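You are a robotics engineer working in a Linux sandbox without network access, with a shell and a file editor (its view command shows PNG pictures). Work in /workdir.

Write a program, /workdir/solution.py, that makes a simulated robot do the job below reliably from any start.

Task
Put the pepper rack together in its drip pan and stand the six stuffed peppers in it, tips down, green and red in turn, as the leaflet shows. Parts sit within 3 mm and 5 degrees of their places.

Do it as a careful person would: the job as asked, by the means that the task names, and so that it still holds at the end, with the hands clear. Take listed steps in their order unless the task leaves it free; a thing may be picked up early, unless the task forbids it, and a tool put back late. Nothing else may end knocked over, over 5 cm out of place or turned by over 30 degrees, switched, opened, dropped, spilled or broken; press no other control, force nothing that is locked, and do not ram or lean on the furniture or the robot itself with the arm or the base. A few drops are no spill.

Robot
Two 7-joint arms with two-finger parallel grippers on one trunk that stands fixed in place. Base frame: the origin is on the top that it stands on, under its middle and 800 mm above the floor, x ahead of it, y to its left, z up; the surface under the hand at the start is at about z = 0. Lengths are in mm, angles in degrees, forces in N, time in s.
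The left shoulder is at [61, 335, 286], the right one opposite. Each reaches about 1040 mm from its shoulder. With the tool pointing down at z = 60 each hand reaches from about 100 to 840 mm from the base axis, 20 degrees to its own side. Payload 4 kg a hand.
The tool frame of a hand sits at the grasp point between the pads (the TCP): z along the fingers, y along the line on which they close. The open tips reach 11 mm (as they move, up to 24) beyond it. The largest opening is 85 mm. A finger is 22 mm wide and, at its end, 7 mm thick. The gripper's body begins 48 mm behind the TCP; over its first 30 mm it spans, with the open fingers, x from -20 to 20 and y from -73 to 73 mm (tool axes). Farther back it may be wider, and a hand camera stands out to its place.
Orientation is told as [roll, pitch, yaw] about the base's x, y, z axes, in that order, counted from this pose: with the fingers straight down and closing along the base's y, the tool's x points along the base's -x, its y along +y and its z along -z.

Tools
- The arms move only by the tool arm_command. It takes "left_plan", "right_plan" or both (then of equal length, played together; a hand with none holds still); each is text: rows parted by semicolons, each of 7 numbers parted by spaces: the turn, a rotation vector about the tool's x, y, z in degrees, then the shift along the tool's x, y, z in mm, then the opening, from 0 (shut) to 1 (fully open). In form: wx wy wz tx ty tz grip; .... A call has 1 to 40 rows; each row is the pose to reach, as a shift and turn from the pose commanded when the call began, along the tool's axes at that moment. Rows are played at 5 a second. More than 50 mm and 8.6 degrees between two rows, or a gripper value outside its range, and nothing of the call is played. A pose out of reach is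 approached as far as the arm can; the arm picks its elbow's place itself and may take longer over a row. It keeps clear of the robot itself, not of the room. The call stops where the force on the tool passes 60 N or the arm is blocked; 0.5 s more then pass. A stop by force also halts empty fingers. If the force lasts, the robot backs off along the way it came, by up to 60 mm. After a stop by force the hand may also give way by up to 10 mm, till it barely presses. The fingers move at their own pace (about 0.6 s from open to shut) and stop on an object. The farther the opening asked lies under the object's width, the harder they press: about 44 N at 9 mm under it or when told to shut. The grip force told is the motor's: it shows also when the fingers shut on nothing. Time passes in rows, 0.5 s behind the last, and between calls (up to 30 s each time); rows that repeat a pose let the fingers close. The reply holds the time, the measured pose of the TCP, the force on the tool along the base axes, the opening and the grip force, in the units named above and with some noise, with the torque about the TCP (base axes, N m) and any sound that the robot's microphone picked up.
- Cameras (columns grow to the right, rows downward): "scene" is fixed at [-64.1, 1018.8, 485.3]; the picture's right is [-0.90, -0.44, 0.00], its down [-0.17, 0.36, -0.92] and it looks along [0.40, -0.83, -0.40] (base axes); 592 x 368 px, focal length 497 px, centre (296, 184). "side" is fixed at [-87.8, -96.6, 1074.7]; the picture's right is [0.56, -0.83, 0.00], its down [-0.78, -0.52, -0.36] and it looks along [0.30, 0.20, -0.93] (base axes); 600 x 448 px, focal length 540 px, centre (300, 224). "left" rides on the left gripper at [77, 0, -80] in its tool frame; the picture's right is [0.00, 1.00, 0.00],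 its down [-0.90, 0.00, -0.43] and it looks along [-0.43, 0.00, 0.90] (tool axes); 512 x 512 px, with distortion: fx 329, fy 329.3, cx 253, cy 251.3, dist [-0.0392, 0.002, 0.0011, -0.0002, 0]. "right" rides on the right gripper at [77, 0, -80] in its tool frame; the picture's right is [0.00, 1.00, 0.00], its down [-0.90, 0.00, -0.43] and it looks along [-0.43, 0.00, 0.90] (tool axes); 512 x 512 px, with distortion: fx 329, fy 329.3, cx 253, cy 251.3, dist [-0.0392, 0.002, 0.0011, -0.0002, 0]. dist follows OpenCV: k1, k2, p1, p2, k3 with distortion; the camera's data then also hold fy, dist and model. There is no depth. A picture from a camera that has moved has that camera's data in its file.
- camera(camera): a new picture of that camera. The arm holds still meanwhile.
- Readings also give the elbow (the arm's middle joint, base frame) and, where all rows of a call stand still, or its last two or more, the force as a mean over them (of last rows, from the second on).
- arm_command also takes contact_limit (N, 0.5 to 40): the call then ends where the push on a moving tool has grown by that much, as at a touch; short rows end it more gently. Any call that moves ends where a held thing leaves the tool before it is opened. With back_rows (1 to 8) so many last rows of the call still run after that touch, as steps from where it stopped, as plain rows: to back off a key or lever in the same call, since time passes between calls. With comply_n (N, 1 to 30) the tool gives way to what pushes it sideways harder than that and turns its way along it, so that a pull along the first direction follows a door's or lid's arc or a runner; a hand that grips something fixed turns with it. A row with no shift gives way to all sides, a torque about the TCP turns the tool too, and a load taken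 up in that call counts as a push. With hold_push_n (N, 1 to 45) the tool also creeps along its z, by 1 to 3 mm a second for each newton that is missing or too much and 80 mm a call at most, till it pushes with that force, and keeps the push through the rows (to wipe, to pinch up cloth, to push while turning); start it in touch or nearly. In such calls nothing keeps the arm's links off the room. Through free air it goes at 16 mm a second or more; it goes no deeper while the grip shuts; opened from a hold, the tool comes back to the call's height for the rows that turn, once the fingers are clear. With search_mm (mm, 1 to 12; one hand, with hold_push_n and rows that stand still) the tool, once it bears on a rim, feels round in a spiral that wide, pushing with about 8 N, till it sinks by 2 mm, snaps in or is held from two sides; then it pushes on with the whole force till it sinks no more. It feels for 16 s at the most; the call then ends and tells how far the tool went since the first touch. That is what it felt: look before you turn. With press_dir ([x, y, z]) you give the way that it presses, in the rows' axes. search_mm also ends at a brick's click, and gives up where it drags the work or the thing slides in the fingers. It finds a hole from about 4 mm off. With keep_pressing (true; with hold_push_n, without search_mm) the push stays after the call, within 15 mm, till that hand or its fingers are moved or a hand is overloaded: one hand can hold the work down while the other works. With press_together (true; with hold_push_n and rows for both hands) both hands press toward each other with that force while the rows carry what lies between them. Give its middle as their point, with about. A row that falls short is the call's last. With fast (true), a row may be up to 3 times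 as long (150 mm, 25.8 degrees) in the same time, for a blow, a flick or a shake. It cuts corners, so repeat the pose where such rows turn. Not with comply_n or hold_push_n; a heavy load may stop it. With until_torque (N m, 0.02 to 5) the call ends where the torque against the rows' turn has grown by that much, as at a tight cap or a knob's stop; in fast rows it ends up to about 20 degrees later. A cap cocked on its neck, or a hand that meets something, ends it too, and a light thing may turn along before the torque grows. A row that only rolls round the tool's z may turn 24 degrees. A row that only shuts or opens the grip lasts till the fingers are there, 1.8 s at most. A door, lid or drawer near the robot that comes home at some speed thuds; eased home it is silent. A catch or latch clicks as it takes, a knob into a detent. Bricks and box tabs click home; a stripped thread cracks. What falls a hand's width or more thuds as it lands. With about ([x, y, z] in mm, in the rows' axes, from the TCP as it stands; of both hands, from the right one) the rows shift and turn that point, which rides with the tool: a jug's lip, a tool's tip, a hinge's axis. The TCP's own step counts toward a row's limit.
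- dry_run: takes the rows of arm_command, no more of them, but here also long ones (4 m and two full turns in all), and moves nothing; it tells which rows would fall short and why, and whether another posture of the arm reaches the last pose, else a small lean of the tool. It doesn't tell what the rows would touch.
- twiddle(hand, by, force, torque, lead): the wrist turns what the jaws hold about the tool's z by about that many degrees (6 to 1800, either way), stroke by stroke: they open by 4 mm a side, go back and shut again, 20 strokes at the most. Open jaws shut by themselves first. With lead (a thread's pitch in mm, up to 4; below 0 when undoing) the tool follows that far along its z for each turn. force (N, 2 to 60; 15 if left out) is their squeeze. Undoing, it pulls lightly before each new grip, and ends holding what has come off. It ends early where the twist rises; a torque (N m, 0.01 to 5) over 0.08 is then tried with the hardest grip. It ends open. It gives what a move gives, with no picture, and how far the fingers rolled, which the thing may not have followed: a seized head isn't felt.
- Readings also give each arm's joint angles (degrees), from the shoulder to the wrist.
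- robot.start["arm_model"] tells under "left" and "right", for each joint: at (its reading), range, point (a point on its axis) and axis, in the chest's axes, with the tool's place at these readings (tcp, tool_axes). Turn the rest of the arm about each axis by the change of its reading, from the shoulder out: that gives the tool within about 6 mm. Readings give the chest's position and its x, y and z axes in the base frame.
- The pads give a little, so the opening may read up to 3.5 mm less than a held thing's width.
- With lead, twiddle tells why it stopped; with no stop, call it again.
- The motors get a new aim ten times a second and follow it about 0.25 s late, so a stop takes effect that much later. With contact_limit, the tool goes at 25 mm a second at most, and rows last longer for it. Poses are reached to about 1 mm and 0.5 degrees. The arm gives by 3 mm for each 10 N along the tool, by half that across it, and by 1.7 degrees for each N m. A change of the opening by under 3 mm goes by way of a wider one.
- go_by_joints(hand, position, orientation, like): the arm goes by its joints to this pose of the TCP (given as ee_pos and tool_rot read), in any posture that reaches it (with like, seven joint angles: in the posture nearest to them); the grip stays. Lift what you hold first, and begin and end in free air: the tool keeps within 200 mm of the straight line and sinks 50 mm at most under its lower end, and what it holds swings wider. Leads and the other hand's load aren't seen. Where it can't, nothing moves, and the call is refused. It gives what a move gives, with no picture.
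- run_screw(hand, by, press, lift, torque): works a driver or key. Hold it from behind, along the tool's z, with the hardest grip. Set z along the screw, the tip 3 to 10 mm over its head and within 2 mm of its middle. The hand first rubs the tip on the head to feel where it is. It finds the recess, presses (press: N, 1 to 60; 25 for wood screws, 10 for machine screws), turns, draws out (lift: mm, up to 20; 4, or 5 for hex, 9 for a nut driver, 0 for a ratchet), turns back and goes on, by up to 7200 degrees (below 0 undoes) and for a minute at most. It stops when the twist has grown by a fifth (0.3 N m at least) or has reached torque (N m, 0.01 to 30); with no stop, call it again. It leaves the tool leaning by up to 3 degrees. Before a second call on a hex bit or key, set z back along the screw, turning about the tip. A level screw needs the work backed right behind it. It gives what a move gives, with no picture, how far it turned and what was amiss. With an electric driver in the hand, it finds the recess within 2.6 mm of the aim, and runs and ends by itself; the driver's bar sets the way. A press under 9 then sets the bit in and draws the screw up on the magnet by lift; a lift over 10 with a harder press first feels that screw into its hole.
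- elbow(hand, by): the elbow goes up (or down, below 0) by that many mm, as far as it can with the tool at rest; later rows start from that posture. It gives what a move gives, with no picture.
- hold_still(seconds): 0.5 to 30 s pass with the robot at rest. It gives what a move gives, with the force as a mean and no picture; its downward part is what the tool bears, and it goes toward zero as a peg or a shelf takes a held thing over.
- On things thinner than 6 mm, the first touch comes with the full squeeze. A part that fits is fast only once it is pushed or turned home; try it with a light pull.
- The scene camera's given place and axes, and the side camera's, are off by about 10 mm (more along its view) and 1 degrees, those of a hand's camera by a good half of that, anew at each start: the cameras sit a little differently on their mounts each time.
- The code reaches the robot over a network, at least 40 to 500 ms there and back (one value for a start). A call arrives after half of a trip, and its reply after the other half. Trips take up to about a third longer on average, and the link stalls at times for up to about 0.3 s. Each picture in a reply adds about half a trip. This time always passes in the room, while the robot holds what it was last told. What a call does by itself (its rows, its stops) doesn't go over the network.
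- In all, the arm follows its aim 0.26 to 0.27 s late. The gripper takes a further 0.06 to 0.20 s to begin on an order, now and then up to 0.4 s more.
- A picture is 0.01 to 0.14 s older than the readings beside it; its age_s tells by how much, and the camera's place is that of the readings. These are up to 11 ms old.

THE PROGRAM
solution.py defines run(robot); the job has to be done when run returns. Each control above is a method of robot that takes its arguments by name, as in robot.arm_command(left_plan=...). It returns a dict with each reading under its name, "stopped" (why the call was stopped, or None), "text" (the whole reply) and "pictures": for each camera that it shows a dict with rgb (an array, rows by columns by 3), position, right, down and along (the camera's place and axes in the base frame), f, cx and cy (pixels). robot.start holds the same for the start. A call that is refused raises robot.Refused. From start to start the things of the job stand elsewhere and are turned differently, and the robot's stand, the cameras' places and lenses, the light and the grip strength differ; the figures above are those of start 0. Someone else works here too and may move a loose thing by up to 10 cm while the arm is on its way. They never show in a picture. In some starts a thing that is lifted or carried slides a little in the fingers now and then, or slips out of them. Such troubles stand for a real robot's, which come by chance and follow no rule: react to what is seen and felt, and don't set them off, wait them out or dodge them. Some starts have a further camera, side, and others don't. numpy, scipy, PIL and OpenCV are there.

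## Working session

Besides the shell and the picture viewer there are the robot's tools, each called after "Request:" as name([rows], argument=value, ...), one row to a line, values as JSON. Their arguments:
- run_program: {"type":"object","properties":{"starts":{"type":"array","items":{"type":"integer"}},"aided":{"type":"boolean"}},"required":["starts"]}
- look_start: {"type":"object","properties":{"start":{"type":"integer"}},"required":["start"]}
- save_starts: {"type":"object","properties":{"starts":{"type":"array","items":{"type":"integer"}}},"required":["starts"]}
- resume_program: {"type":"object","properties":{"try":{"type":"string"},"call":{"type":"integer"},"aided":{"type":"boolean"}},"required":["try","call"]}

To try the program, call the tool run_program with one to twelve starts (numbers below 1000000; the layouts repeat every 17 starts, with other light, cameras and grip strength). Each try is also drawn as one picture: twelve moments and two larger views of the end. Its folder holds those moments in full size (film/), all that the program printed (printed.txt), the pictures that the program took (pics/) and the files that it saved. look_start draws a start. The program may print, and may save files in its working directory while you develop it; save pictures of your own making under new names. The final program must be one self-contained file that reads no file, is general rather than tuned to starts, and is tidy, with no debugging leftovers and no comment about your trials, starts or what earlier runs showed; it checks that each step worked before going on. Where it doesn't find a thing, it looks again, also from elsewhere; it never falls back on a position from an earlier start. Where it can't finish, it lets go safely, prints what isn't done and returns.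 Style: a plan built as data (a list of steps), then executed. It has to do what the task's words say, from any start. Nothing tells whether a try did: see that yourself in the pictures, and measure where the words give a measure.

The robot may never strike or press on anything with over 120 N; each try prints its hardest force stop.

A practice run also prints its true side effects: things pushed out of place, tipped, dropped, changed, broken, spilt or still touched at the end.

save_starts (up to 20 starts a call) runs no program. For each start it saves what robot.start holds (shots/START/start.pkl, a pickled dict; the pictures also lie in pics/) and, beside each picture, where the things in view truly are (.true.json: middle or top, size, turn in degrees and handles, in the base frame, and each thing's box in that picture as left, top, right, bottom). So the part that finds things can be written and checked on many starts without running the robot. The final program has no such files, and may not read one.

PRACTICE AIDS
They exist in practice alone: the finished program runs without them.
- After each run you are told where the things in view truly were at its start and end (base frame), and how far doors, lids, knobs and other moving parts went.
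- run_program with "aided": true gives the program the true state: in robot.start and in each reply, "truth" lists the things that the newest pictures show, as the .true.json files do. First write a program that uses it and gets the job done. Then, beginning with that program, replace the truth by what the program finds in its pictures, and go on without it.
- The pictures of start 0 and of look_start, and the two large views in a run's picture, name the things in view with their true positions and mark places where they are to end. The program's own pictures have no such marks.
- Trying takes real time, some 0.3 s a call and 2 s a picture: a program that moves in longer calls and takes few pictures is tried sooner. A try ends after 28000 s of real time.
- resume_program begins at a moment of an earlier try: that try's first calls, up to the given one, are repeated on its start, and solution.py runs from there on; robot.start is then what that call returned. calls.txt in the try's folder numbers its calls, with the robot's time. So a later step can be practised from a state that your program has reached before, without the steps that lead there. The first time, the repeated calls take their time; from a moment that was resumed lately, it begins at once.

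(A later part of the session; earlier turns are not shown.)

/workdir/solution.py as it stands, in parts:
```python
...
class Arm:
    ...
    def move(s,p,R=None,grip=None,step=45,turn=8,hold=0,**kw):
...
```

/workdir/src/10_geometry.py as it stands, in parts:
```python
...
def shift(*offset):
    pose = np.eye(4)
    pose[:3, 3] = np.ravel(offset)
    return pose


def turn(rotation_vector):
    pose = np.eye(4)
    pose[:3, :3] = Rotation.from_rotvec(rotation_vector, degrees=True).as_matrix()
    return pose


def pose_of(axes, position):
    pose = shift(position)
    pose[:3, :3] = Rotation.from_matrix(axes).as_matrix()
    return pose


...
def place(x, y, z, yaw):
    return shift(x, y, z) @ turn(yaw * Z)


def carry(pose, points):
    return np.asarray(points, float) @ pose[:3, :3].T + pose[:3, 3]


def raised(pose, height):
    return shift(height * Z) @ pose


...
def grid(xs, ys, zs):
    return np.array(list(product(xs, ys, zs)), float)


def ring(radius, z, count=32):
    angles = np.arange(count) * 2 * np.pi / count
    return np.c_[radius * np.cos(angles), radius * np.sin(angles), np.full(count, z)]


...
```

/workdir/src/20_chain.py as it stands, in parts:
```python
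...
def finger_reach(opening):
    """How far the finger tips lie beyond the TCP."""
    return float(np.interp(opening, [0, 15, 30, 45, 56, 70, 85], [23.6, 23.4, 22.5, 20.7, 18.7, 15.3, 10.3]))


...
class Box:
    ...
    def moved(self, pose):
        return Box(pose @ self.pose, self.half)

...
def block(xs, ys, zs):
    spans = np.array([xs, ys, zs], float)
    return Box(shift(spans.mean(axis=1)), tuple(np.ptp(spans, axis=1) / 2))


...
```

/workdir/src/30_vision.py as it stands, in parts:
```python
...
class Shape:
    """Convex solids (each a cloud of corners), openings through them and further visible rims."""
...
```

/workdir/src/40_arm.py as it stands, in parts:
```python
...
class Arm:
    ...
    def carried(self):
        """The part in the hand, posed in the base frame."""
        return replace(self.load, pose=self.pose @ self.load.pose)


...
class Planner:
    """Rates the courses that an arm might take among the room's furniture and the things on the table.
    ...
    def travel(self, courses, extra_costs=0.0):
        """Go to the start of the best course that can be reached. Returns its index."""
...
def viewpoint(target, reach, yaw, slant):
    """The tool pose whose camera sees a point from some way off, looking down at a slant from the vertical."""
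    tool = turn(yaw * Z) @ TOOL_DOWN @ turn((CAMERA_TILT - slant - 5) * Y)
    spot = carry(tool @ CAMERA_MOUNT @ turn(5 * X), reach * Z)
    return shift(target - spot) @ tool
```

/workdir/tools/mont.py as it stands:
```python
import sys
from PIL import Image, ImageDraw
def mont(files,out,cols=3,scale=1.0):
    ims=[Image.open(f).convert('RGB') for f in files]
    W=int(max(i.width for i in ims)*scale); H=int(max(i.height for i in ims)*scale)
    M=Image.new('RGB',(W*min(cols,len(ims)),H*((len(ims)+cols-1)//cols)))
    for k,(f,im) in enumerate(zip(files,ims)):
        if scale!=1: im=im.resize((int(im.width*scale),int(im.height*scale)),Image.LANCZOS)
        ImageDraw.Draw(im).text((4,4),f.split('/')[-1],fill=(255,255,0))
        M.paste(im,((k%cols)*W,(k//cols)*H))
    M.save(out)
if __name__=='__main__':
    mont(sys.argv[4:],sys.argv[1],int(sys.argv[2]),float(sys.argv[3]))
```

```bash
cd /workdir; cat > src/50_parts.py <<'E'


# ---------------------------------------------------------------------------------------------
# The things on the table
# ---------------------------------------------------------------------------------------------

LYING = turn(90 * X)
FROM_THE_SIDE = pose_of([[0, 1, 0], [0, 0, -1], [-1, 0, 0]], (0, 0, 0))
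AGAINST_WOOD = np.array([1.0, 0.0, -1.0])


@dataclass
class Grip:
    """A way to hold a part: the tips reach some depth past a point on it, about which the tool may lean."""
    point: tuple
    axes: np.ndarray
    depth: float
    width: float
    opening: float
    squeeze: float
    leans: tuple = (0,)
    spins: tuple = (0,)
    offsets: tuple = (0,)

    def tool(self, lean=0, spin=0, offset=0):
        """The tool's pose in the part's frame."""
        tilt = np.radians(abs(lean))
        beyond = (self.depth - 7 * np.sin(tilt)) / np.cos(tilt) - finger_reach(self.width)
        return turn(spin * Z) @ shift(self.point + offset * X) @ self.axes @ turn(lean * Y) @ shift(beyond * Z)

    def choices(self):
        """Each tool pose on offer, with a cost that grows as it gets less plain."""
        return [(self.tool(lean, spin, offset), abs(lean) / 8 + abs(offset) / 8)
                for lean, spin, offset in product(self.leans, self.spins, self.offsets)]


@dataclass(eq=False)
class Kind:
    """A kind of thing: its outline, the boxes that it fills, and the balls that it fills when carried."""
    name: str
    shape: Shape
    boxes: list
    balls: np.ndarray = None
    top_grip: Grip = None
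    side_grip: Grip = None
    seat_turns: tuple = (0, 180)


@dataclass(eq=False)
class Thing:
    kind: Kind
    pose: np.ndarray
    colour: str = ""

    def boxes(self):
        return [box.moved(self.pose) for box in self.kind.boxes]

    def solids(self):
        return [carry(self.pose, solid) for solid in self.kind.shape.solids]


def rounded_rectangle(length, width, radius, z):
    corners = grid((radius - length / 2, length / 2 - radius), (radius - width / 2, width / 2 - radius), [0])
    return (corners[:, None] + ring(radius, z, 24)).reshape(-1, 3)


def turned_solid(*profile):
    return np.concatenate([ring(radius, z) for z, radius in profile])


PAN = Kind("pan", Shape([np.r_[rounded_rectangle(299.8, 119.8, 14.3, 17.1), rounded_rectangle(291.8, 111.8, 10.3, 1)]],
                        contrast=AGAINST_WOOD),
           [block((-150, 150), (-60, 60), (0, 4))]
           + [block((-150, 150), (y - 3, y + 3), (0, 18)) for y in (-57, 57)]
           + [block((x - 3, x + 3), (-60, 60), (0, 18)) for x in (-147, 147)]
           + [block((x - 7, x + 7), (-29, 29), (0, 19)) for x in (-126, 126)])
PAN_FLOOR = 4.0
SOCKET_TOP = 19.0

BOARD_TOP = 8.0
HOLDERS = [place(x, -60, BOARD_TOP, 90) for x in (-50, 50)]
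RACK_BOARD = Kind("rack board", Shape([grid((-145, 145), (-110, 110), (0, BOARD_TOP))], contrast=AGAINST_WOOD),
                  [block((-145, 145), (-110, 110), (0, BOARD_TOP))]
                  + [block((-29, 29), (-7.5, 7.5), (0, 12)).moved(holder) for holder in HOLDERS])
PEPPER_BOARD = Kind("pepper board", Shape([grid((-125, 125), (-125, 125), (0, BOARD_TOP))], contrast=AGAINST_WOOD),
                    [block((-125, 125), (-125, 125), (0, BOARD_TOP))])

LEAFLET_LEAN = turn(26.7 * Y)
LEAFLET_DEPTH = 193.0
LEAFLET = Kind("leaflet", Shape([carry(LEAFLET_LEAN, grid((0, 1), (-210, 210), (0, 297)))]),
               [block((0, 130), (-212, 212), (0, 299)).moved(LEAFLET_LEAN)])

LEG_HEIGHT = 72.0
LEG = Kind("leg",
           Shape([grid((-23, 23), (-2, 2), (0, 56)),
                  np.r_[grid((-11, 11), (-2, 2), (56, 66)), grid((-7, 7), (-1, 1), [LEG_HEIGHT])]]),
           [block((-23, 23), (-2, 2), (0, 56)), block((-11, 11), (-2, 2), (56, LEG_HEIGHT))],
           np.c_[grid((-14, 14), [0], (9, 28, 47)), np.full(6, 11)],
           top_grip=Grip((0, 0, 55), TOOL_DOWN, 12, 4, 30, 0, (0, -9, 9, -16, 16, -23, 23, -30, 30), (0, 180)),
           side_grip=Grip((0, 0, 18), FROM_THE_SIDE, 1.0, 46, 60, 30, (0, -10, -20)))

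HOLES = (-90, -54, -18, 18, 54, 90)
SLOT = 126.0
PLATE_TOP = 62.0
PLATE = Kind("plate",
             Shape([grid((-138, 138), (-28, 28), (-2, 0))] + [grid((-138, 138), (y - 1, y + 1), (-12, -1)) for y in (-27, 27)],
                   [[ring(13.5, z) + x * X for z in (0, -2)] for x in HOLES]
                   + [[grid((x - 2.75, x + 2.75), (-11.75, 11.75), [z]) for z in (0, -2)] for x in (-SLOT, SLOT)]),
             [block((-138, 138), (-28, 28), (-12, 0))],
             np.c_[grid(np.linspace(-128, 128, 9), (-18, 18), [-4]), np.full(18, 13)],
             top_grip=Grip((0, 0, -4), TOOL_DOWN, 6, 56, 72, 34, (0, -12, 12, -22, 22), (0, 180), (0, -12, 12, -24, 24)))

PEPPER_RADIUS = 16.5
PEPPER_TIP = -32.5
PEPPER = Kind("pepper",
              Shape([turned_solid((PEPPER_TIP, 0.8), (-31.3, 2.6), (-29, 4.3), (-26, 6.1), (-22, 8), (-17, 9.7), (-11, 11.2),
                                  (0, 12.5)),
                     turned_solid((0, PEPPER_RADIUS), (22.5, PEPPER_RADIUS)),
                     turned_solid((22.5, 14.3), (31, 14.3), (36, 13.8), (38.5, 12.3), (41, 7))]),
              [block((-16.5, 16.5), (-16.5, 16.5), (0, 22.5)), block((-14, 14), (-14, 14), (22.5, 41)),
               block((-11, 11), (-11, 11), (PEPPER_TIP, 0))],
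              np.array([(0, 0, -22, 11), (0, 0, 5, 18), (0, 0, 25, 18)], float),
              top_grip=Grip((0, 0, 33), TOOL_DOWN, 8.5, 29, 47, 23, spins=(0, 180)),
              side_grip=Grip((0, 0, 7), FROM_THE_SIDE, 9.5, 32.5, 55, 27, (0, -10, -18, -26, -33, 10)),
              seat_turns=(0, 180, -20, 20, 160, 200))
E
cat > tools/build.py <<'E'
"""build.py [dev tail files...]: concatenate src into solution.py, with an optional dev tail."""
import sys,glob
s=''.join(open(f).read() for f in sorted(glob.glob('/workdir/src/*.py')))
for f in sys.argv[1:]: s+='\n\n'+open(f).read()
open('/workdir/solution.py','w').write(s)
compile(s,'solution.py','exec'); print(len(s.splitlines()),'lines')
E
cat > tools/rec.py <<'E'
# ---- dev: record calls
import pickle, time, traceback, zlib
np.set_printoptions(precision=1, suppress=True, linewidth=200)
class Rec:
    def __init__(s, robot):
        s.r = robot; s.start = robot.start; s.Refused = robot.Refused; s.log = []; s.t = 0
    def __getattr__(s, n):
        f = getattr(s.r, n)
        def g(**k):
            try: r = f(**k)
            except s.Refused as e:
                s.log.append((n, k, str(e))); print('   [%d] REFUSED' % len(s.log), n, e); raise
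            s.log.append((n, k, r)); s.t = r.get('time_s', s.t)
            h = k.get('hand') or k.get('camera') or ('left' if 'left_plan' in k else 'right')
            if n == 'camera': print('   [%d] pic %s' % (len(s.log), h))
            elif n != 'hold_still':
                extra = [(a, b) for a, b in r.items() if not a.startswith(('left_', 'right_', 'chest')) and a not in ('text', 'pictures', 'stopped', 'time_s', 'truth')]
                print('   [%d] t%.0f %s %s%s' % (len(s.log), s.t, h, 'JOINTS' if n == 'go_by_joints' else 'rows%d' % (k[h + '_plan'].count(';') + 1), ' feel' if 'contact_limit' in k else ''),
                      r[h + '_ee_pos'], r[h + '_tool_rot'], 'w', r[h + '_width'], r[h + '_finger_force'], 'F', r[h + '_ft_force'], (r['stopped'] or '')[:110], extra or '')
            return r
        return g
    def save(s):
        pickle.dump((s.start, s.log), open('log.pkl', 'wb'))
def recorded(fn):
    def run(robot):
        rec = Rec(robot)
        try: fn(rec)
        except Exception: print(traceback.format_exc())
        rec.save()
    return run
E
cat > tools/collect.py <<'E'
def collect(robot):
    L, R = Arm(robot, 'left'), Arm(robot, 'right'); L.other, R.other = R, L
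    truth = {(t['name'], tuple(t['centre'])): t for t in robot.start.get('truth', [])}
    furn = [block((610, 900), (-1500, 1500), (0, 900)), block((470, 900), (80, 900), (0, 275))]
    def look(arm, target, reach, yaws, slants):
        Planner(arm, furn, [block((100, 900), (-600, 700), (0, 80))]).travel([[viewpoint(np.array(target, float), reach, y, s)] for y in yaws for s in slants])
        p = arm.look()
        for t in robot.log[-1][2].get('truth', []): truth[(t['name'], tuple(t['centre']))] = t
    for a in (L, R): a.move(raised(a.pose, max(0, 340 - a.pose[2, 3])))
    look(R, (370, -290, 0), 480, [0], [8])
    look(L, (400, 30, 0), 480, [0], [8])
    look(L, (370, 370, 0), 480, [0], [8])
    pan = [t for t in truth.values() if t['name'] == 'drip pan'][0]; c = (pan['centre'][0], pan['centre'][1], 0)
    furn[0] = block((640, 900), (-1500, 1500), (0, 900))
    for y in (20, 110, 200): look(L, c, 250, range(y - 20, y + 21, 10), [15, 25])
    look(L, (330, 400, 0), 330, [180, 160, 200], [25])
    for y in (-20, -200): look(R, c, 250, range(y - 20, y + 21, 10), [15, 25])
run = recorded(collect)
E
python3 tools/build.py tools/rec.py tools/collect.py
```

```text
838 lines
```

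Request:
run_program(starts=[0,4], aided=true)

```text
start 0: the program ran to its end; ended at 52 s after 23 calls; force stops 0; side effects: none; picture: runs/007_start0/film.png
truly, at the start (base frame, mm): drip pan middle [294.0, 104.0, 10.0], turned -157.0 degrees; rack leg middle [193.0, 507.0, 44.0], turned -78.0 degrees; rack leg middle [213.0, 409.0, 44.0], turned -78.0 degrees; holed rack plate middle [311.0, 481.0, 22.0], turned -78.0 degrees; green stuffed pepper middle [270.0, -148.0, 24.0], turned -101.0 degrees; red stuffed pepper middle [256.0, -222.0, 24.0], turned -101.0 degrees; green stuffed pepper middle [369.0, -244.0, 24.0], turned -101.0 degrees; red stuffed pepper middle [242.0, -296.0, 24.0], turned -101.0 degrees; green stuffed pepper middle [355.0, -317.0, 24.0], turned -101.0 degrees; red stuffed pepper middle [383.0, -170.0, 24.0], turned -101.0 degrees; pepper board middle [316.0, -237.0, 6.0], turned -101.0 degrees; leaflet middle [519.0, 463.0, 133.0], turned -90.0 degrees
truly, at the end (base frame, mm): drip pan middle [294.0, 104.0, 10.0], turned -157.0 degrees; rack leg middle [193.0, 507.0, 44.0], turned -78.0 degrees; rack leg middle [213.0, 409.0, 44.0], turned -78.0 degrees; holed rack plate middle [311.0, 481.0, 22.0], turned -78.0 degrees; green stuffed pepper middle [270.0, -148.0, 24.0], turned -101.0 degrees; red stuffed pepper middle [256.0, -222.0, 24.0], turned -101.0 degrees; green stuffed pepper middle [369.0, -244.0, 24.0], turned -101.0 degrees; red stuffed pepper middle [242.0, -296.0, 24.0], turned -101.0 degrees; green stuffed pepper middle [355.0, -317.0, 24.0], turned -101.0 degrees; red stuffed pepper middle [383.0, -170.0, 24.0], turned -101.0 degrees; leaflet middle [519.0, 463.0, 133.0],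 turned -90.0 degrees; rack board middle [262.0, 471.0, 13.0], turned -78.0 degrees; pepper board middle [316.0, -237.0, 6.0], turned -101.0 degrees
   [1] t2 left rows4 [445.1, 114.5, 340.9] [0.0, 0.0, 0.0] w 85.3 0.1 F [-0.3, 0.3, -0.1]  [("left joints allow a turn about the tool's z of", [70.0, -340.0])]
   [2] t3 right rows3 [426.2, -171.5, 339.9] [0.0, 0.0, 0.0] w 85.0 0.1 F [0.0, -0.2, 0.3]  [("right joints allow a turn about the tool's z of", [330.0, -80.0])]
   [3] t5 right rows6 [360.2, -289.8, 380.2] [0.1, 12.6, 0.1] w 85.0 0.1 F [0.8, -0.3, -0.2]  [("right joints allow a turn about the tool's z of", [350.0, -10.0])]
   [4] pic right
   [5] t7 left rows5 [391.3, 30.2, 380.2] [-0.2, 12.4, -0.2] w 85.3 0.1 F [0.3, 0.0, 0.3]  [("left joints allow a turn about the tool's z of", [70.0, -330.0])]
   [6] pic left
   [7] t13 left rows22 [419.8, 195.3, 373.1] [-3.1, -12.1, 168.0] w 85.3 0.0 F [0.4, 0.3, 0.7]  [("left joints allow a turn about the tool's z of", [220.0, -180.0])]
   [8] t18 left rows21 [374.2, 350.2, 380.6] [-3.7, 11.9, -25.5] w 85.3 0.1 F [-0.5, -0.2, 0.7]  [("left joints allow a turn about the tool's z of", [330.0, -30.0])]
   [9] t20 left rows6 [360.8, 370.0, 381.0] [0.0, 12.5, -0.2] w 85.3 0.1 F [0.3, 0.1, -0.6]  [("left joints allow a turn about the tool's z of", [350.0, -10.0])]
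   [10] pic left
   [11] t25 left rows22 [365.1, 221.7, 272.3] [-9.6, -3.2, -170.1] w 85.3 0.0 F [0.5, -0.5, 0.8]  [("left joints allow a turn about the tool's z of", [220.0, -150.0])]
   [12] t30 left rows22 [276.7, 89.2, 153.9] [-0.1, -4.3, 40.0] w 85.3 0.0 F [-0.3, 0.2, -0.4]  [("left joints allow a turn about the tool's z of", [170.0, -320.0])]
   [13] pic left
   [14] t34 left rows9 [294.3, 108.4, 154.2] [0.0, 5.5, 90.1] w 85.3 0.0 F [0.3, 0.5, 0.6]  [("left joints allow a turn about the tool's z of", [210.0, -310.0])]
   [15] pic left
   [16] t38 left rows16 [315.0, 112.4, 153.1] [0.2, -4.4, -160.0] w 85.3 0.0 F [0.2, -0.1, 0.0]  [("left joints allow a turn about the tool's z of", [310.0, -200.0])]
   [17] pic left
   [18] t42 left rows13 [386.2, 398.7, 226.4] [-0.1, -4.5, 179.8] w 85.3 0.0 F [-0.3, -0.6, 0.7]  [("left joints allow a turn about the tool's z of", [160.0, -260.0])]
   [19] pic left
   [20] t46 right rows15 [299.4, 102.6, 154.7] [0.0, 5.3, -10.2] w 85.0 0.0 F [0.6, -0.5, -0.5]  [("right joints allow a turn about the tool's z of", [330.0, -110.0])]
   [21] pic right
   [22] t52 right rows24 [290.4, 104.6, 155.0] [0.0, 5.5, 179.8] w 85.0 0.0 F [0.1, 0.0, 0.2]  [("right joints allow a turn about the tool's z of", [150.0, -290.0])]
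   [23] pic right

start 4: the program ran to its end; ended at 58 s after 24 calls; force stops 0; side effects: none; picture: runs/007_start4/film.png
truly, at the start (base frame, mm): drip pan middle [431.0, 6.0, 10.0], turned 131.0 degrees; rack leg middle [293.0, 406.0, 44.0], turned -95.0 degrees; rack leg middle [284.0, 306.0, 44.0], turned -95.0 degrees; holed rack plate middle [320.0, 485.0, 10.0], turned 176.0 degrees; green stuffed pepper middle [334.0, -248.0, 24.0], turned -84.0 degrees; red stuffed pepper middle [341.0, -323.0, 24.0], turned -84.0 degrees; green stuffed pepper middle [456.0, -311.0, 24.0], turned -84.0 degrees; red stuffed pepper middle [349.0, -397.0, 24.0], turned -84.0 degrees; green stuffed pepper middle [463.0, -386.0, 24.0], turned -84.0 degrees; red stuffed pepper middle [448.0, -237.0, 24.0], turned -84.0 degrees; pepper board middle [403.0, -320.0, 6.0], turned -84.0 degrees; leaflet middle [592.0, 390.0, 133.0], turned -90.0 degrees; rack board middle [348.0, 350.0, 13.0], turned -95.0 degrees
truly, at the end (base frame, mm): drip pan middle [431.0, 6.0, 10.0], turned 131.0 degrees; rack leg middle [293.0, 406.0, 44.0], turned -95.0 degrees; rack leg middle [284.0, 306.0, 44.0], turned -95.0 degrees; holed rack plate middle [320.0, 485.0, 10.0], turned 176.0 degrees; green stuffed pepper middle [334.0, -248.0, 24.0], turned -84.0 degrees; red stuffed pepper middle [341.0, -323.0, 24.0], turned -84.0 degrees; green stuffed pepper middle [456.0, -311.0, 24.0], turned -84.0 degrees; red stuffed pepper middle [349.0, -397.0, 24.0], turned -84.0 degrees; green stuffed pepper middle [463.0, -386.0, 24.0], turned -84.0 degrees; red stuffed pepper middle [448.0, -237.0, 24.0], turned -84.0 degrees; rack board middle [348.0, 350.0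, 13.0], turned -95.0 degrees; leaflet middle [592.0, 390.0, 133.0], turned -90.0 degrees; pepper board middle [403.0, -320.0, 6.0], turned -84.0 degrees
 about the tool's z of", [70.0, -340.0])]
   [2] t3 right rows4 [441.4, -315.5, 341.7] [0.0, 0.0, -0.1] w 85.1 0.0 F [0.2, -0.3, 0.5]  [("right joints allow a turn about the tool's z of", [350.0, -60.0])]
   [3] t5 right rows5 [362.1, -291.1, 383.3] [0.1, 12.5, 0.2] w 85.1 0.2 F [0.2, 0.0, 0.5]  [("right joints allow a turn about the tool's z of", [340.0, -60.0])]
   [4] pic right
   [5] t7 left rows5 [388.3, 32.0, 379.3] [0.0, 12.2, 0.0] w 85.2 0.1 F [0.4, -0.1, -0.7]  [("left joints allow a turn about the tool's z of", [70.0, -330.0])]
   [6] pic left
   [7] t13 left rows22 [418.4, 196.3, 371.6] [-3.3, -11.9, 168.2] w 85.2 0.2 F [0.6, 0.4, -0.1]  [("left joints allow a turn about the tool's z of", [230.0, -180.0])]
   [8] t18 left rows22 [373.3, 351.1, 379.6] [-3.6, 12.3, -22.3] w 85.2 0.0 F [-0.4, -0.2, -0.7]  [("left joints allow a turn about the tool's z of", [330.0, -30.0])]
   [9] t20 left rows5 [361.5, 368.8, 381.6] [0.1, 12.4, -0.1] w 85.2 0.1 F [0.1, -1.0, -0.3]  [("left joints allow a turn about the tool's z of", [350.0, -10.0])]
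   [10] pic left
   [11] t26 left rows22 [439.8, 193.3, 371.3] [-12.3, -1.5, -169.5] w 85.2 0.2 F [0.8, -0.6, -0.5]  [("left joints allow a turn about the tool's z of", [220.0, -150.0])]
   [12] t32 left rows27 [411.0, -8.0, 153.5] [0.2, -4.4, 40.1] w 85.2 0.0 F [0.7, 0.8, 0.1]  [("left joints allow a turn about the tool's z of", [130.0, -320.0])]
   [13] pic left
   [14] t35 left rows9 [432.9, -16.5, 152.7] [0.1, -4.4, 89.9] w 85.2 0.1 F [0.5, -0.1, 0.3]  [("left joints allow a turn about the tool's z of", [170.0, -270.0])]
   [15] pic left
   [16] t39 left rows15 [427.3, 4.5, 154.8] [0.1, 5.5, -170.1] w 85.2 0.0 F [0.6, -0.4, -0.6]  [("left joints allow a turn about the tool's z of", [280.0, -170.0])]
   [17] pic left
   [18] t45 left rows24 [384.2, 397.3, 224.6] [-0.1, -4.5, 180.0] w 85.2 0.1 F [-0.1, 0.8, 1.0]  [("left joints allow a turn about the tool's z of", [160.0, -260.0])]
   [19] pic left
   [20] t49 right rows12 [409.2, 7.6, 152.5] [0.1, -4.5, 0.1] w 85.1 0.1 F [0.9, 0.8, 0.2]  [("right joints allow a turn about the tool's z of", [360.0, -90.0])]
   [21] pic right
   [22] t55 right rows25 [421.2, 5.1, 267.7] [1.9, 4.3, -168.9] w 85.1 0.2 F [-0.2, -0.4, 0.1]  [("right joints allow a turn about the tool's z of", [150.0, -260.0])]
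   [23] t57 right rows7 [427.6, 5.6, 152.3] [0.2, 5.6, 180.0] w 85.1 0.1 F [-0.2, 0.1, 0.0]  [("right joints allow a turn about the tool's z of", [180.0, -270.0])]
   [24] pic right
```

```bash
cd /workdir; python3 - <<'E'
p='tools/rec.py'; s=open(p).read()
s=s.replace("class Rec:","TRACE = []\ndef note(*a): TRACE.append(' '.join(str(x) for x in a))\nclass Rec:")
s=s.replace("print('   [","note('   [")
s=s.replace("if not a.startswith(('left_', 'right_', 'chest'))","if not a.startswith(('left_', 'right_', 'chest', 'left joints allow', 'right joints allow'))")
s=s.replace("open('log.pkl', 'wb'))","open('log.pkl', 'wb')); open('trace.txt', 'w').write('\\n'.join(TRACE) + '\\n')")
open(p,'w').write(s)
p='tools/collect.py'; s=open(p).read()
s=s.replace("480, [0], [8])","480, range(0, 360, 30), [5])")
open(p,'w').write(s)
E
python3 tools/build.py tools/rec.py tools/collect.py
```

```text
840 lines
```

Request:
run_program(starts=[24,27,29,30,31,25], aided=true)

```text
start 24: the program ran to its end; ended at 22 s after 14 calls; force stops 0; side effects: none; picture: runs/008_start24/film.png
truly, at the start (base frame, mm): drip pan middle [371.0, 71.0, 10.0], turned -5.0 degrees; rack leg middle [233.0, 453.0, 44.0], turned -85.0 degrees; rack leg middle [243.0, 354.0, 44.0], turned -85.0 degrees; holed rack plate middle [214.0, 202.0, 6.0], turned 175.0 degrees; green stuffed pepper middle [229.0, -208.0, 24.0], turned -73.0 degrees; red stuffed pepper middle [251.0, -280.0, 24.0], turned -73.0 degrees; green stuffed pepper middle [361.0, -247.0, 24.0], turned -73.0 degrees; red stuffed pepper middle [273.0, -352.0, 24.0], turned -73.0 degrees; green stuffed pepper middle [383.0, -319.0, 24.0], turned -73.0 degrees; red stuffed pepper middle [340.0, -175.0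, 24.0], turned -73.0 degrees; pepper board middle [311.0, -265.0, 6.0], turned -73.0 degrees; leaflet middle [553.0, 436.0, 133.0], turned -90.0 degrees; rack board middle [298.0, 409.0, 13.0], turned -85.0 degrees
truly, at the end (base frame, mm): drip pan middle [371.0, 71.0, 10.0], turned -5.0 degrees; rack leg middle [233.0, 453.0, 44.0], turned -85.0 degrees; rack leg middle [243.0, 354.0, 44.0], turned -85.0 degrees; holed rack plate middle [214.0, 202.0, 6.0], turned 175.0 degrees; green stuffed pepper middle [229.0, -208.0, 24.0], turned -73.0 degrees; red stuffed pepper middle [251.0, -280.0, 24.0], turned -73.0 degrees; green stuffed pepper middle [361.0, -247.0, 24.0], turned -73.0 degrees; red stuffed pepper middle [273.0, -352.0, 24.0], turned -73.0 degrees; green stuffed pepper middle [383.0, -319.0, 24.0], turned -73.0 degrees; red stuffed pepper middle [340.0, -175.0, 24.0], turned -73.0 degrees; pepper board middle [311.0, -265.0, 6.0], turned -73.0 degrees; rack board middle [298.0, 409.0, 13.0], turned -85.0 degrees; leaflet middle [553.0, 436.0, 133.0], turned -90.0 degrees
Traceback (most recent call last):
  File "solution.py", line 817, in run
    try: fn(rec)
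         ~~^^^^^
  File "solution.py", line 838, in collect
    look(L, (330, 400, 0), 330, [180, 160, 200], [25])
    ~~~~^^^^^^^^^^^^^^^^^^^^^^^^^^^^^^^^^^^^^^^^^^^^^^
  File "solution.py", line 828, in look
    Planner(arm, furn, [block((100, 900), (-600, 700), (0, 80))]).travel([[viewpoint(np.array(target, float), reach, y, s)] for y in yaws for s in slants])
    ~~~~~~~~~~~~~~~~~~~~~~~~~~~~~~~~~~~~~~~~~~~~~~~~~~~~~~~~~~~~~~~~~~~~^^^^^^^^^^^^^^^^^^^^^^^^^^^^^^^^^^^^^^^^^^^^^^^^^^^^^^^^^^^^^^^^^^^^^^^^^^^^^^^^^^^
  File "solution.py", line 654, in travel
    raise Trouble(f"the {self.arm.name} arm has no clear way to its goal")
<run_path>.Trouble: the left arm has no clear way to its goal

start 27: the program ran to its end; ended at 24 s after 14 calls; force stops 0; side effects: none; picture: runs/008_start27/film.png
truly, at the start (base frame, mm): drip pan middle [483.0, -93.0, 10.0], turned 59.0 degrees; rack leg middle [340.0, 295.0, 44.0], turned -90.0 degrees; rack leg middle [340.0, 195.0, 44.0], turned -90.0 degrees; holed rack plate middle [306.0, 56.0, 6.0], turned -7.0 degrees; green stuffed pepper middle [399.0, -329.0, 24.0], turned -88.0 degrees; red stuffed pepper middle [402.0, -404.0, 24.0], turned -88.0 degrees; green stuffed pepper middle [517.0, -399.0, 24.0], turned -88.0 degrees; red stuffed pepper middle [406.0, -479.0, 24.0], turned -88.0 degrees; green stuffed pepper middle [521.0, -474.0, 24.0], turned -88.0 degrees; red stuffed pepper middle [514.0, -324.0, 24.0], turned -88.0 degrees; pepper board middle [464.0, -404.0, 6.0], turned -88.0 degrees; leaflet middle [642.0, 290.0, 133.0], turned -90.0 degrees
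truly, at the end (base frame, mm): drip pan middle [483.0, -93.0, 10.0], turned 59.0 degrees; rack leg middle [340.0, 295.0, 44.0], turned -90.0 degrees; rack leg middle [340.0, 195.0, 44.0], turned -90.0 degrees; holed rack plate middle [306.0, 56.0, 6.0], turned -7.0 degrees; green stuffed pepper middle [399.0, -329.0, 24.0], turned -88.0 degrees; red stuffed pepper middle [402.0, -404.0, 24.0], turned -88.0 degrees; green stuffed pepper middle [517.0, -399.0, 24.0], turned -88.0 degrees; red stuffed pepper middle [406.0, -479.0, 24.0], turned -88.0 degrees; green stuffed pepper middle [521.0, -474.0, 24.0], turned -88.0 degrees; red stuffed pepper middle [514.0, -324.0, 24.0], turned -88.0 degrees; pepper board middle [464.0, -404.0, 6.0], turned -88.0 degrees; rack board middle [400.0, 245.0, 13.0], turned -90.0 degrees; leaflet middle [642.0, 290.0, 133.0], turned -90.0 degrees
Traceback (most recent call last):
  File "solution.py", line 817, in run
    try: fn(rec)
         ~~^^^^^
  File "solution.py", line 838, in collect
    look(L, (330, 400, 0), 330, [180, 160, 200], [25])
    ~~~~^^^^^^^^^^^^^^^^^^^^^^^^^^^^^^^^^^^^^^^^^^^^^^
  File "solution.py", line 828, in look
    Planner(arm, furn, [block((100, 900), (-600, 700), (0, 80))]).travel([[viewpoint(np.array(target, float), reach, y, s)] for y in yaws for s in slants])
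    ~~~~~~~~~~~~~~~~~~~~~~~~~~~~~~~~~~~~~~~~~~~~~~~~~~~~~~~~~~~~~~~~~~~~^^^^^^^^^^^^^^^^^^^^^^^^^^^^^^^^^^^^^^^^^^^^^^^^^^^^^^^^^^^^^^^^^^^^^^^^^^^^^^^^^^^
  File "solution.py", line 654, in travel
    raise Trouble(f"the {self.arm.name} arm has no clear way to its goal")
<run_path>.Trouble: the left arm has no clear way to its goal

start 29: the program ran to its end; ended at 11 s after 8 calls; force stops 0; side effects: none; picture: runs/008_start29/film.png
truly, at the start (base frame, mm): drip pan middle [450.0, 100.0, 10.0], turned 11.0 degrees; rack leg middle [303.0, 519.0, 44.0], turned -102.0 degrees; rack leg middle [282.0, 421.0, 44.0], turned -102.0 degrees; holed rack plate middle [368.0, 229.0, 6.0], turned -6.0 degrees; green stuffed pepper middle [292.0, -155.0, 24.0], turned -92.0 degrees; red stuffed pepper middle [289.0, -230.0, 24.0], turned -92.0 degrees; green stuffed pepper middle [404.0, -234.0, 24.0], turned -92.0 degrees; red stuffed pepper middle [286.0, -305.0, 24.0], turned -92.0 degrees; green stuffed pepper middle [401.0, -309.0, 24.0], turned -92.0 degrees; red stuffed pepper middle [407.0, -159.0, 24.0], turned -92.0 degrees; pepper board middle [351.0, -235.0, 6.0], turned -92.0 degrees; leaflet middle [628.0, 463.0, 133.0], turned -90.0 degrees; rack board middle [351.0, 457.0, 13.0], turned -102.0 degrees
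truly, at the end (base frame, mm): drip pan middle [450.0, 100.0, 10.0], turned 11.0 degrees; rack leg middle [303.0, 519.0, 44.0], turned -102.0 degrees; rack leg middle [282.0, 421.0, 44.0], turned -102.0 degrees; holed rack plate middle [368.0, 229.0, 6.0], turned -6.0 degrees; green stuffed pepper middle [292.0, -155.0, 24.0], turned -92.0 degrees; red stuffed pepper middle [289.0, -230.0, 24.0], turned -92.0 degrees; green stuffed pepper middle [404.0, -234.0, 24.0], turned -92.0 degrees; red stuffed pepper middle [286.0, -305.0, 24.0], turned -92.0 degrees; green stuffed pepper middle [401.0, -309.0, 24.0], turned -92.0 degrees; red stuffed pepper middle [407.0, -159.0, 24.0], turned -92.0 degrees; pepper board middle [351.0, -235.0, 6.0], turned -92.0 degrees; rack board middle [351.0, 457.0, 13.0], turned -102.0 degrees; leaflet middle [628.0, 463.0, 133.0], turned -90.0 degrees
Traceback (most recent call last):
  File "solution.py", line 817, in run
    try: fn(rec)
         ~~^^^^^
  File "solution.py", line 837, in collect
    for y in (20, 110, 200): look(L, c, 250, range(y - 20, y + 21, 10), [15, 25])
                             ~~~~^^^^^^^^^^^^^^^^^^^^^^^^^^^^^^^^^^^^^^^^^^^^^^^^
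  File "solution.py", line 828, in look
    Planner(arm, furn, [block((100, 900), (-600, 700), (0, 80))]).travel([[viewpoint(np.array(target, float), reach, y, s)] for y in yaws for s in slants])
    ~~~~~~~~~~~~~~~~~~~~~~~~~~~~~~~~~~~~~~~~~~~~~~~~~~~~~~~~~~~~~~~~~~~~^^^^^^^^^^^^^^^^^^^^^^^^^^^^^^^^^^^^^^^^^^^^^^^^^^^^^^^^^^^^^^^^^^^^^^^^^^^^^^^^^^^
  File "solution.py", line 654, in travel
    raise Trouble(f"the {self.arm.name} arm has no clear way to its goal")
<run_path>.Trouble: the left arm has no clear way to its goal

start 30: the program ran to its end; ended at 13 s after 8 calls; force stops 0; side effects: none; picture: runs/008_start30/film.png
truly, at the start (base frame, mm): drip pan middle [502.0, 106.0, 10.0], turned 41.0 degrees; rack leg middle [341.0, 514.0, 44.0], turned -98.0 degrees; rack leg middle [328.0, 415.0, 44.0], turned -98.0 degrees; holed rack plate middle [309.0, 470.0, 14.0], turned 171.0 degrees; green stuffed pepper middle [369.0, -150.0, 24.0], turned -99.0 degrees; red stuffed pepper middle [356.0, -224.0, 24.0], turned -99.0 degrees; green stuffed pepper middle [470.0, -243.0, 24.0], turned -99.0 degrees; red stuffed pepper middle [344.0, -298.0, 24.0], turned -99.0 degrees; green stuffed pepper middle [458.0, -317.0, 24.0], turned -99.0 degrees; red stuffed pepper middle [482.0, -169.0, 24.0], turned -99.0 degrees; pepper board middle [417.0, -237.0, 6.0], turned -99.0 degrees; rack board middle [394.0, 456.0, 13.0], turned -98.0 degrees
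truly, at the end (base frame, mm): drip pan middle [502.0, 106.0, 10.0], turned 41.0 degrees; rack leg middle [341.0, 514.0, 44.0], turned -98.0 degrees; rack leg middle [328.0, 415.0, 44.0], turned -98.0 degrees; holed rack plate middle [309.0, 470.0, 14.0], turned 171.0 degrees; green stuffed pepper middle [369.0, -150.0, 24.0], turned -99.0 degrees; red stuffed pepper middle [356.0, -224.0, 24.0], turned -99.0 degrees; green stuffed pepper middle [470.0, -243.0, 24.0], turned -99.0 degrees; red stuffed pepper middle [344.0, -298.0, 24.0], turned -99.0 degrees; green stuffed pepper middle [458.0, -317.0, 24.0], turned -99.0 degrees; red stuffed pepper middle [482.0, -169.0, 24.0], turned -99.0 degrees; pepper board middle [417.0, -237.0, 6.0], turned -99.0 degrees; rack board middle [394.0, 456.0, 13.0], turned -98.0 degrees; leaflet middle [642.0, 490.0, 133.0], turned -90.0 degrees
Traceback (most recent call last):
  File "solution.py", line 817, in run
    try: fn(rec)
         ~~^^^^^
  File "solution.py", line 837, in collect
    for y in (20, 110, 200): look(L, c, 250, range(y - 20, y + 21, 10), [15, 25])
                             ~~~~^^^^^^^^^^^^^^^^^^^^^^^^^^^^^^^^^^^^^^^^^^^^^^^^
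  File "solution.py", line 828, in look
    Planner(arm, furn, [block((100, 900), (-600, 700), (0, 80))]).travel([[viewpoint(np.array(target, float), reach, y, s)] for y in yaws for s in slants])
    ~~~~~~~~~~~~~~~~~~~~~~~~~~~~~~~~~~~~~~~~~~~~~~~~~~~~~~~~~~~~~~~~~~~~^^^^^^^^^^^^^^^^^^^^^^^^^^^^^^^^^^^^^^^^^^^^^^^^^^^^^^^^^^^^^^^^^^^^^^^^^^^^^^^^^^^
  File "solution.py", line 654, in travel
    raise Trouble(f"the {self.arm.name} arm has no clear way to its goal")
<run_path>.Trouble: the left arm has no clear way to its goal

start 31: the program ran to its end; ended at 50 s after 21 calls; force stops 0; side effects: none; picture: runs/008_start31/film.png
truly, at the start (base frame, mm): drip pan middle [233.0, 29.0, 10.0], turned -90.0 degrees; rack leg middle [227.0, 402.0, 44.0], turned -85.0 degrees; rack leg middle [236.0, 302.0, 44.0], turned -85.0 degrees; holed rack plate middle [366.0, 180.0, 15.0], turned 98.0 degrees; green stuffed pepper middle [217.0, -257.0, 24.0], turned -87.0 degrees; red stuffed pepper middle [221.0, -332.0, 24.0], turned -87.0 degrees; green stuffed pepper middle [336.0, -326.0, 24.0], turned -87.0 degrees; red stuffed pepper middle [225.0, -407.0, 24.0], turned -87.0 degrees; green stuffed pepper middle [339.0, -401.0, 24.0], turned -87.0 degrees; red stuffed pepper middle [332.0, -251.0, 24.0], turned -87.0 degrees; pepper board middle [283.0, -332.0, 6.0], turned -87.0 degrees; leaflet middle [534.0, 388.0, 133.0], turned -88.0 degrees
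truly, at the end (base frame, mm): drip pan middle [233.0, 29.0, 10.0], turned -90.0 degrees; rack leg middle [227.0, 402.0, 44.0], turned -85.0 degrees; rack leg middle [236.0, 302.0, 44.0], turned -85.0 degrees; holed rack plate middle [366.0, 180.0, 15.0], turned 98.0 degrees; green stuffed pepper middle [217.0, -257.0, 24.0], turned -87.0 degrees; red stuffed pepper middle [221.0, -332.0, 24.0], turned -87.0 degrees; green stuffed pepper middle [336.0, -326.0, 24.0], turned -87.0 degrees; red stuffed pepper middle [225.0, -407.0, 24.0], turned -87.0 degrees; green stuffed pepper middle [339.0, -401.0, 24.0], turned -87.0 degrees; red stuffed pepper middle [332.0, -251.0, 24.0], turned -87.0 degrees; leaflet middle [534.0, 388.0, 133.0], turned -88.0 degrees; rack board middle [291.0, 357.0, 13.0], turned -85.0 degrees; pepper board middle [283.0, -332.0, 6.0], turned -87.0 degrees

start 25: the program ran to its end; ended at 13 s after 8 calls; force stops 0; side effects: none; picture: runs/008_start25/film.png
truly, at the start (base frame, mm): drip pan middle [505.0, 51.0, 10.0], turned 158.0 degrees; rack leg middle [328.0, 418.0, 44.0], turned -94.0 degrees; rack leg middle [321.0, 318.0, 44.0], turned -94.0 degrees; holed rack plate middle [434.0, 360.0, 22.0], turned -94.0 degrees; green stuffed pepper middle [277.0, -256.0, 24.0], turned -88.0 degrees; red stuffed pepper middle [280.0, -331.0, 24.0], turned -88.0 degrees; green stuffed pepper middle [395.0, -326.0, 24.0], turned -88.0 degrees; red stuffed pepper middle [283.0, -406.0, 24.0], turned -88.0 degrees; green stuffed pepper middle [398.0, -401.0, 24.0], turned -88.0 degrees; red stuffed pepper middle [392.0, -252.0, 24.0], turned -88.0 degrees; pepper board middle [342.0, -332.0, 6.0], turned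 -88.0 degrees; rack board middle [384.0, 364.0, 13.0], turned -94.0 degrees; leaflet middle [642.0, 390.0, 133.0], turned -90.0 degrees
truly, at the end (base frame, mm): drip pan middle [505.0, 51.0, 10.0], turned 158.0 degrees; rack leg middle [328.0, 418.0, 44.0], turned -94.0 degrees; rack leg middle [321.0, 318.0, 44.0], turned -94.0 degrees; holed rack plate middle [434.0, 360.0, 22.0], turned -94.0 degrees; green stuffed pepper middle [277.0, -256.0, 24.0], turned -88.0 degrees; red stuffed pepper middle [280.0, -331.0, 24.0], turned -88.0 degrees; green stuffed pepper middle [395.0, -326.0, 24.0], turned -88.0 degrees; red stuffed pepper middle [283.0, -406.0, 24.0], turned -88.0 degrees; green stuffed pepper middle [398.0, -401.0, 24.0], turned -88.0 degrees; red stuffed pepper middle [392.0, -252.0, 24.0], turned -88.0 degrees; rack board middle [384.0, 364.0, 13.0], turned -94.0 degrees; pepper board middle [342.0, -332.0, 6.0], turned -88.0 degrees; leaflet middle [642.0, 390.0, 133.0], turned -90.0 degrees
Traceback (most recent call last):
  File "solution.py", line 817, in run
    try: fn(rec)
         ~~^^^^^
  File "solution.py", line 837, in collect
    for y in (20, 110, 200): look(L, c, 250, range(y - 20, y + 21, 10), [15, 25])
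                             ~~~~^^^^^^^^^^^^^^^^^^^^^^^^^^^^^^^^^^^^^^^^^^^^^^^^
  File "solution.py", line 828, in look
    Planner(arm, furn, [block((100, 900), (-600, 700), (0, 80))]).travel([[viewpoint(np.array(target, float), reach, y, s)] for y in yaws for s in slants])
    ~~~~~~~~~~~~~~~~~~~~~~~~~~~~~~~~~~~~~~~~~~~~~~~~~~~~~~~~~~~~~~~~~~~~^^^^^^^^^^^^^^^^^^^^^^^^^^^^^^^^^^^^^^^^^^^^^^^^^^^^^^^^^^^^^^^^^^^^^^^^^^^^^^^^^^^
  File "solution.py", line 654, in travel
    raise Trouble(f"the {self.arm.name} arm has no clear way to its goal")
<run_path>.Trouble: the left arm has no clear way to its goal
```

```bash
cd /workdir; ls runs; F=""; for d in runs/007_start4 runs/008_start24 runs/008_start27 runs/008_start30; do F="$F $(ls $d/pics/*.png | grep -v 000_ | head -3)"; done; python3 tools/mont.py view/a.png 3 0.85 $F
```

```text
002_start0
004_start0
005_start0
006_start0
007_start0
007_start4
008_start24
008_start25
008_start27
008_start29
008_start30
008_start31
```

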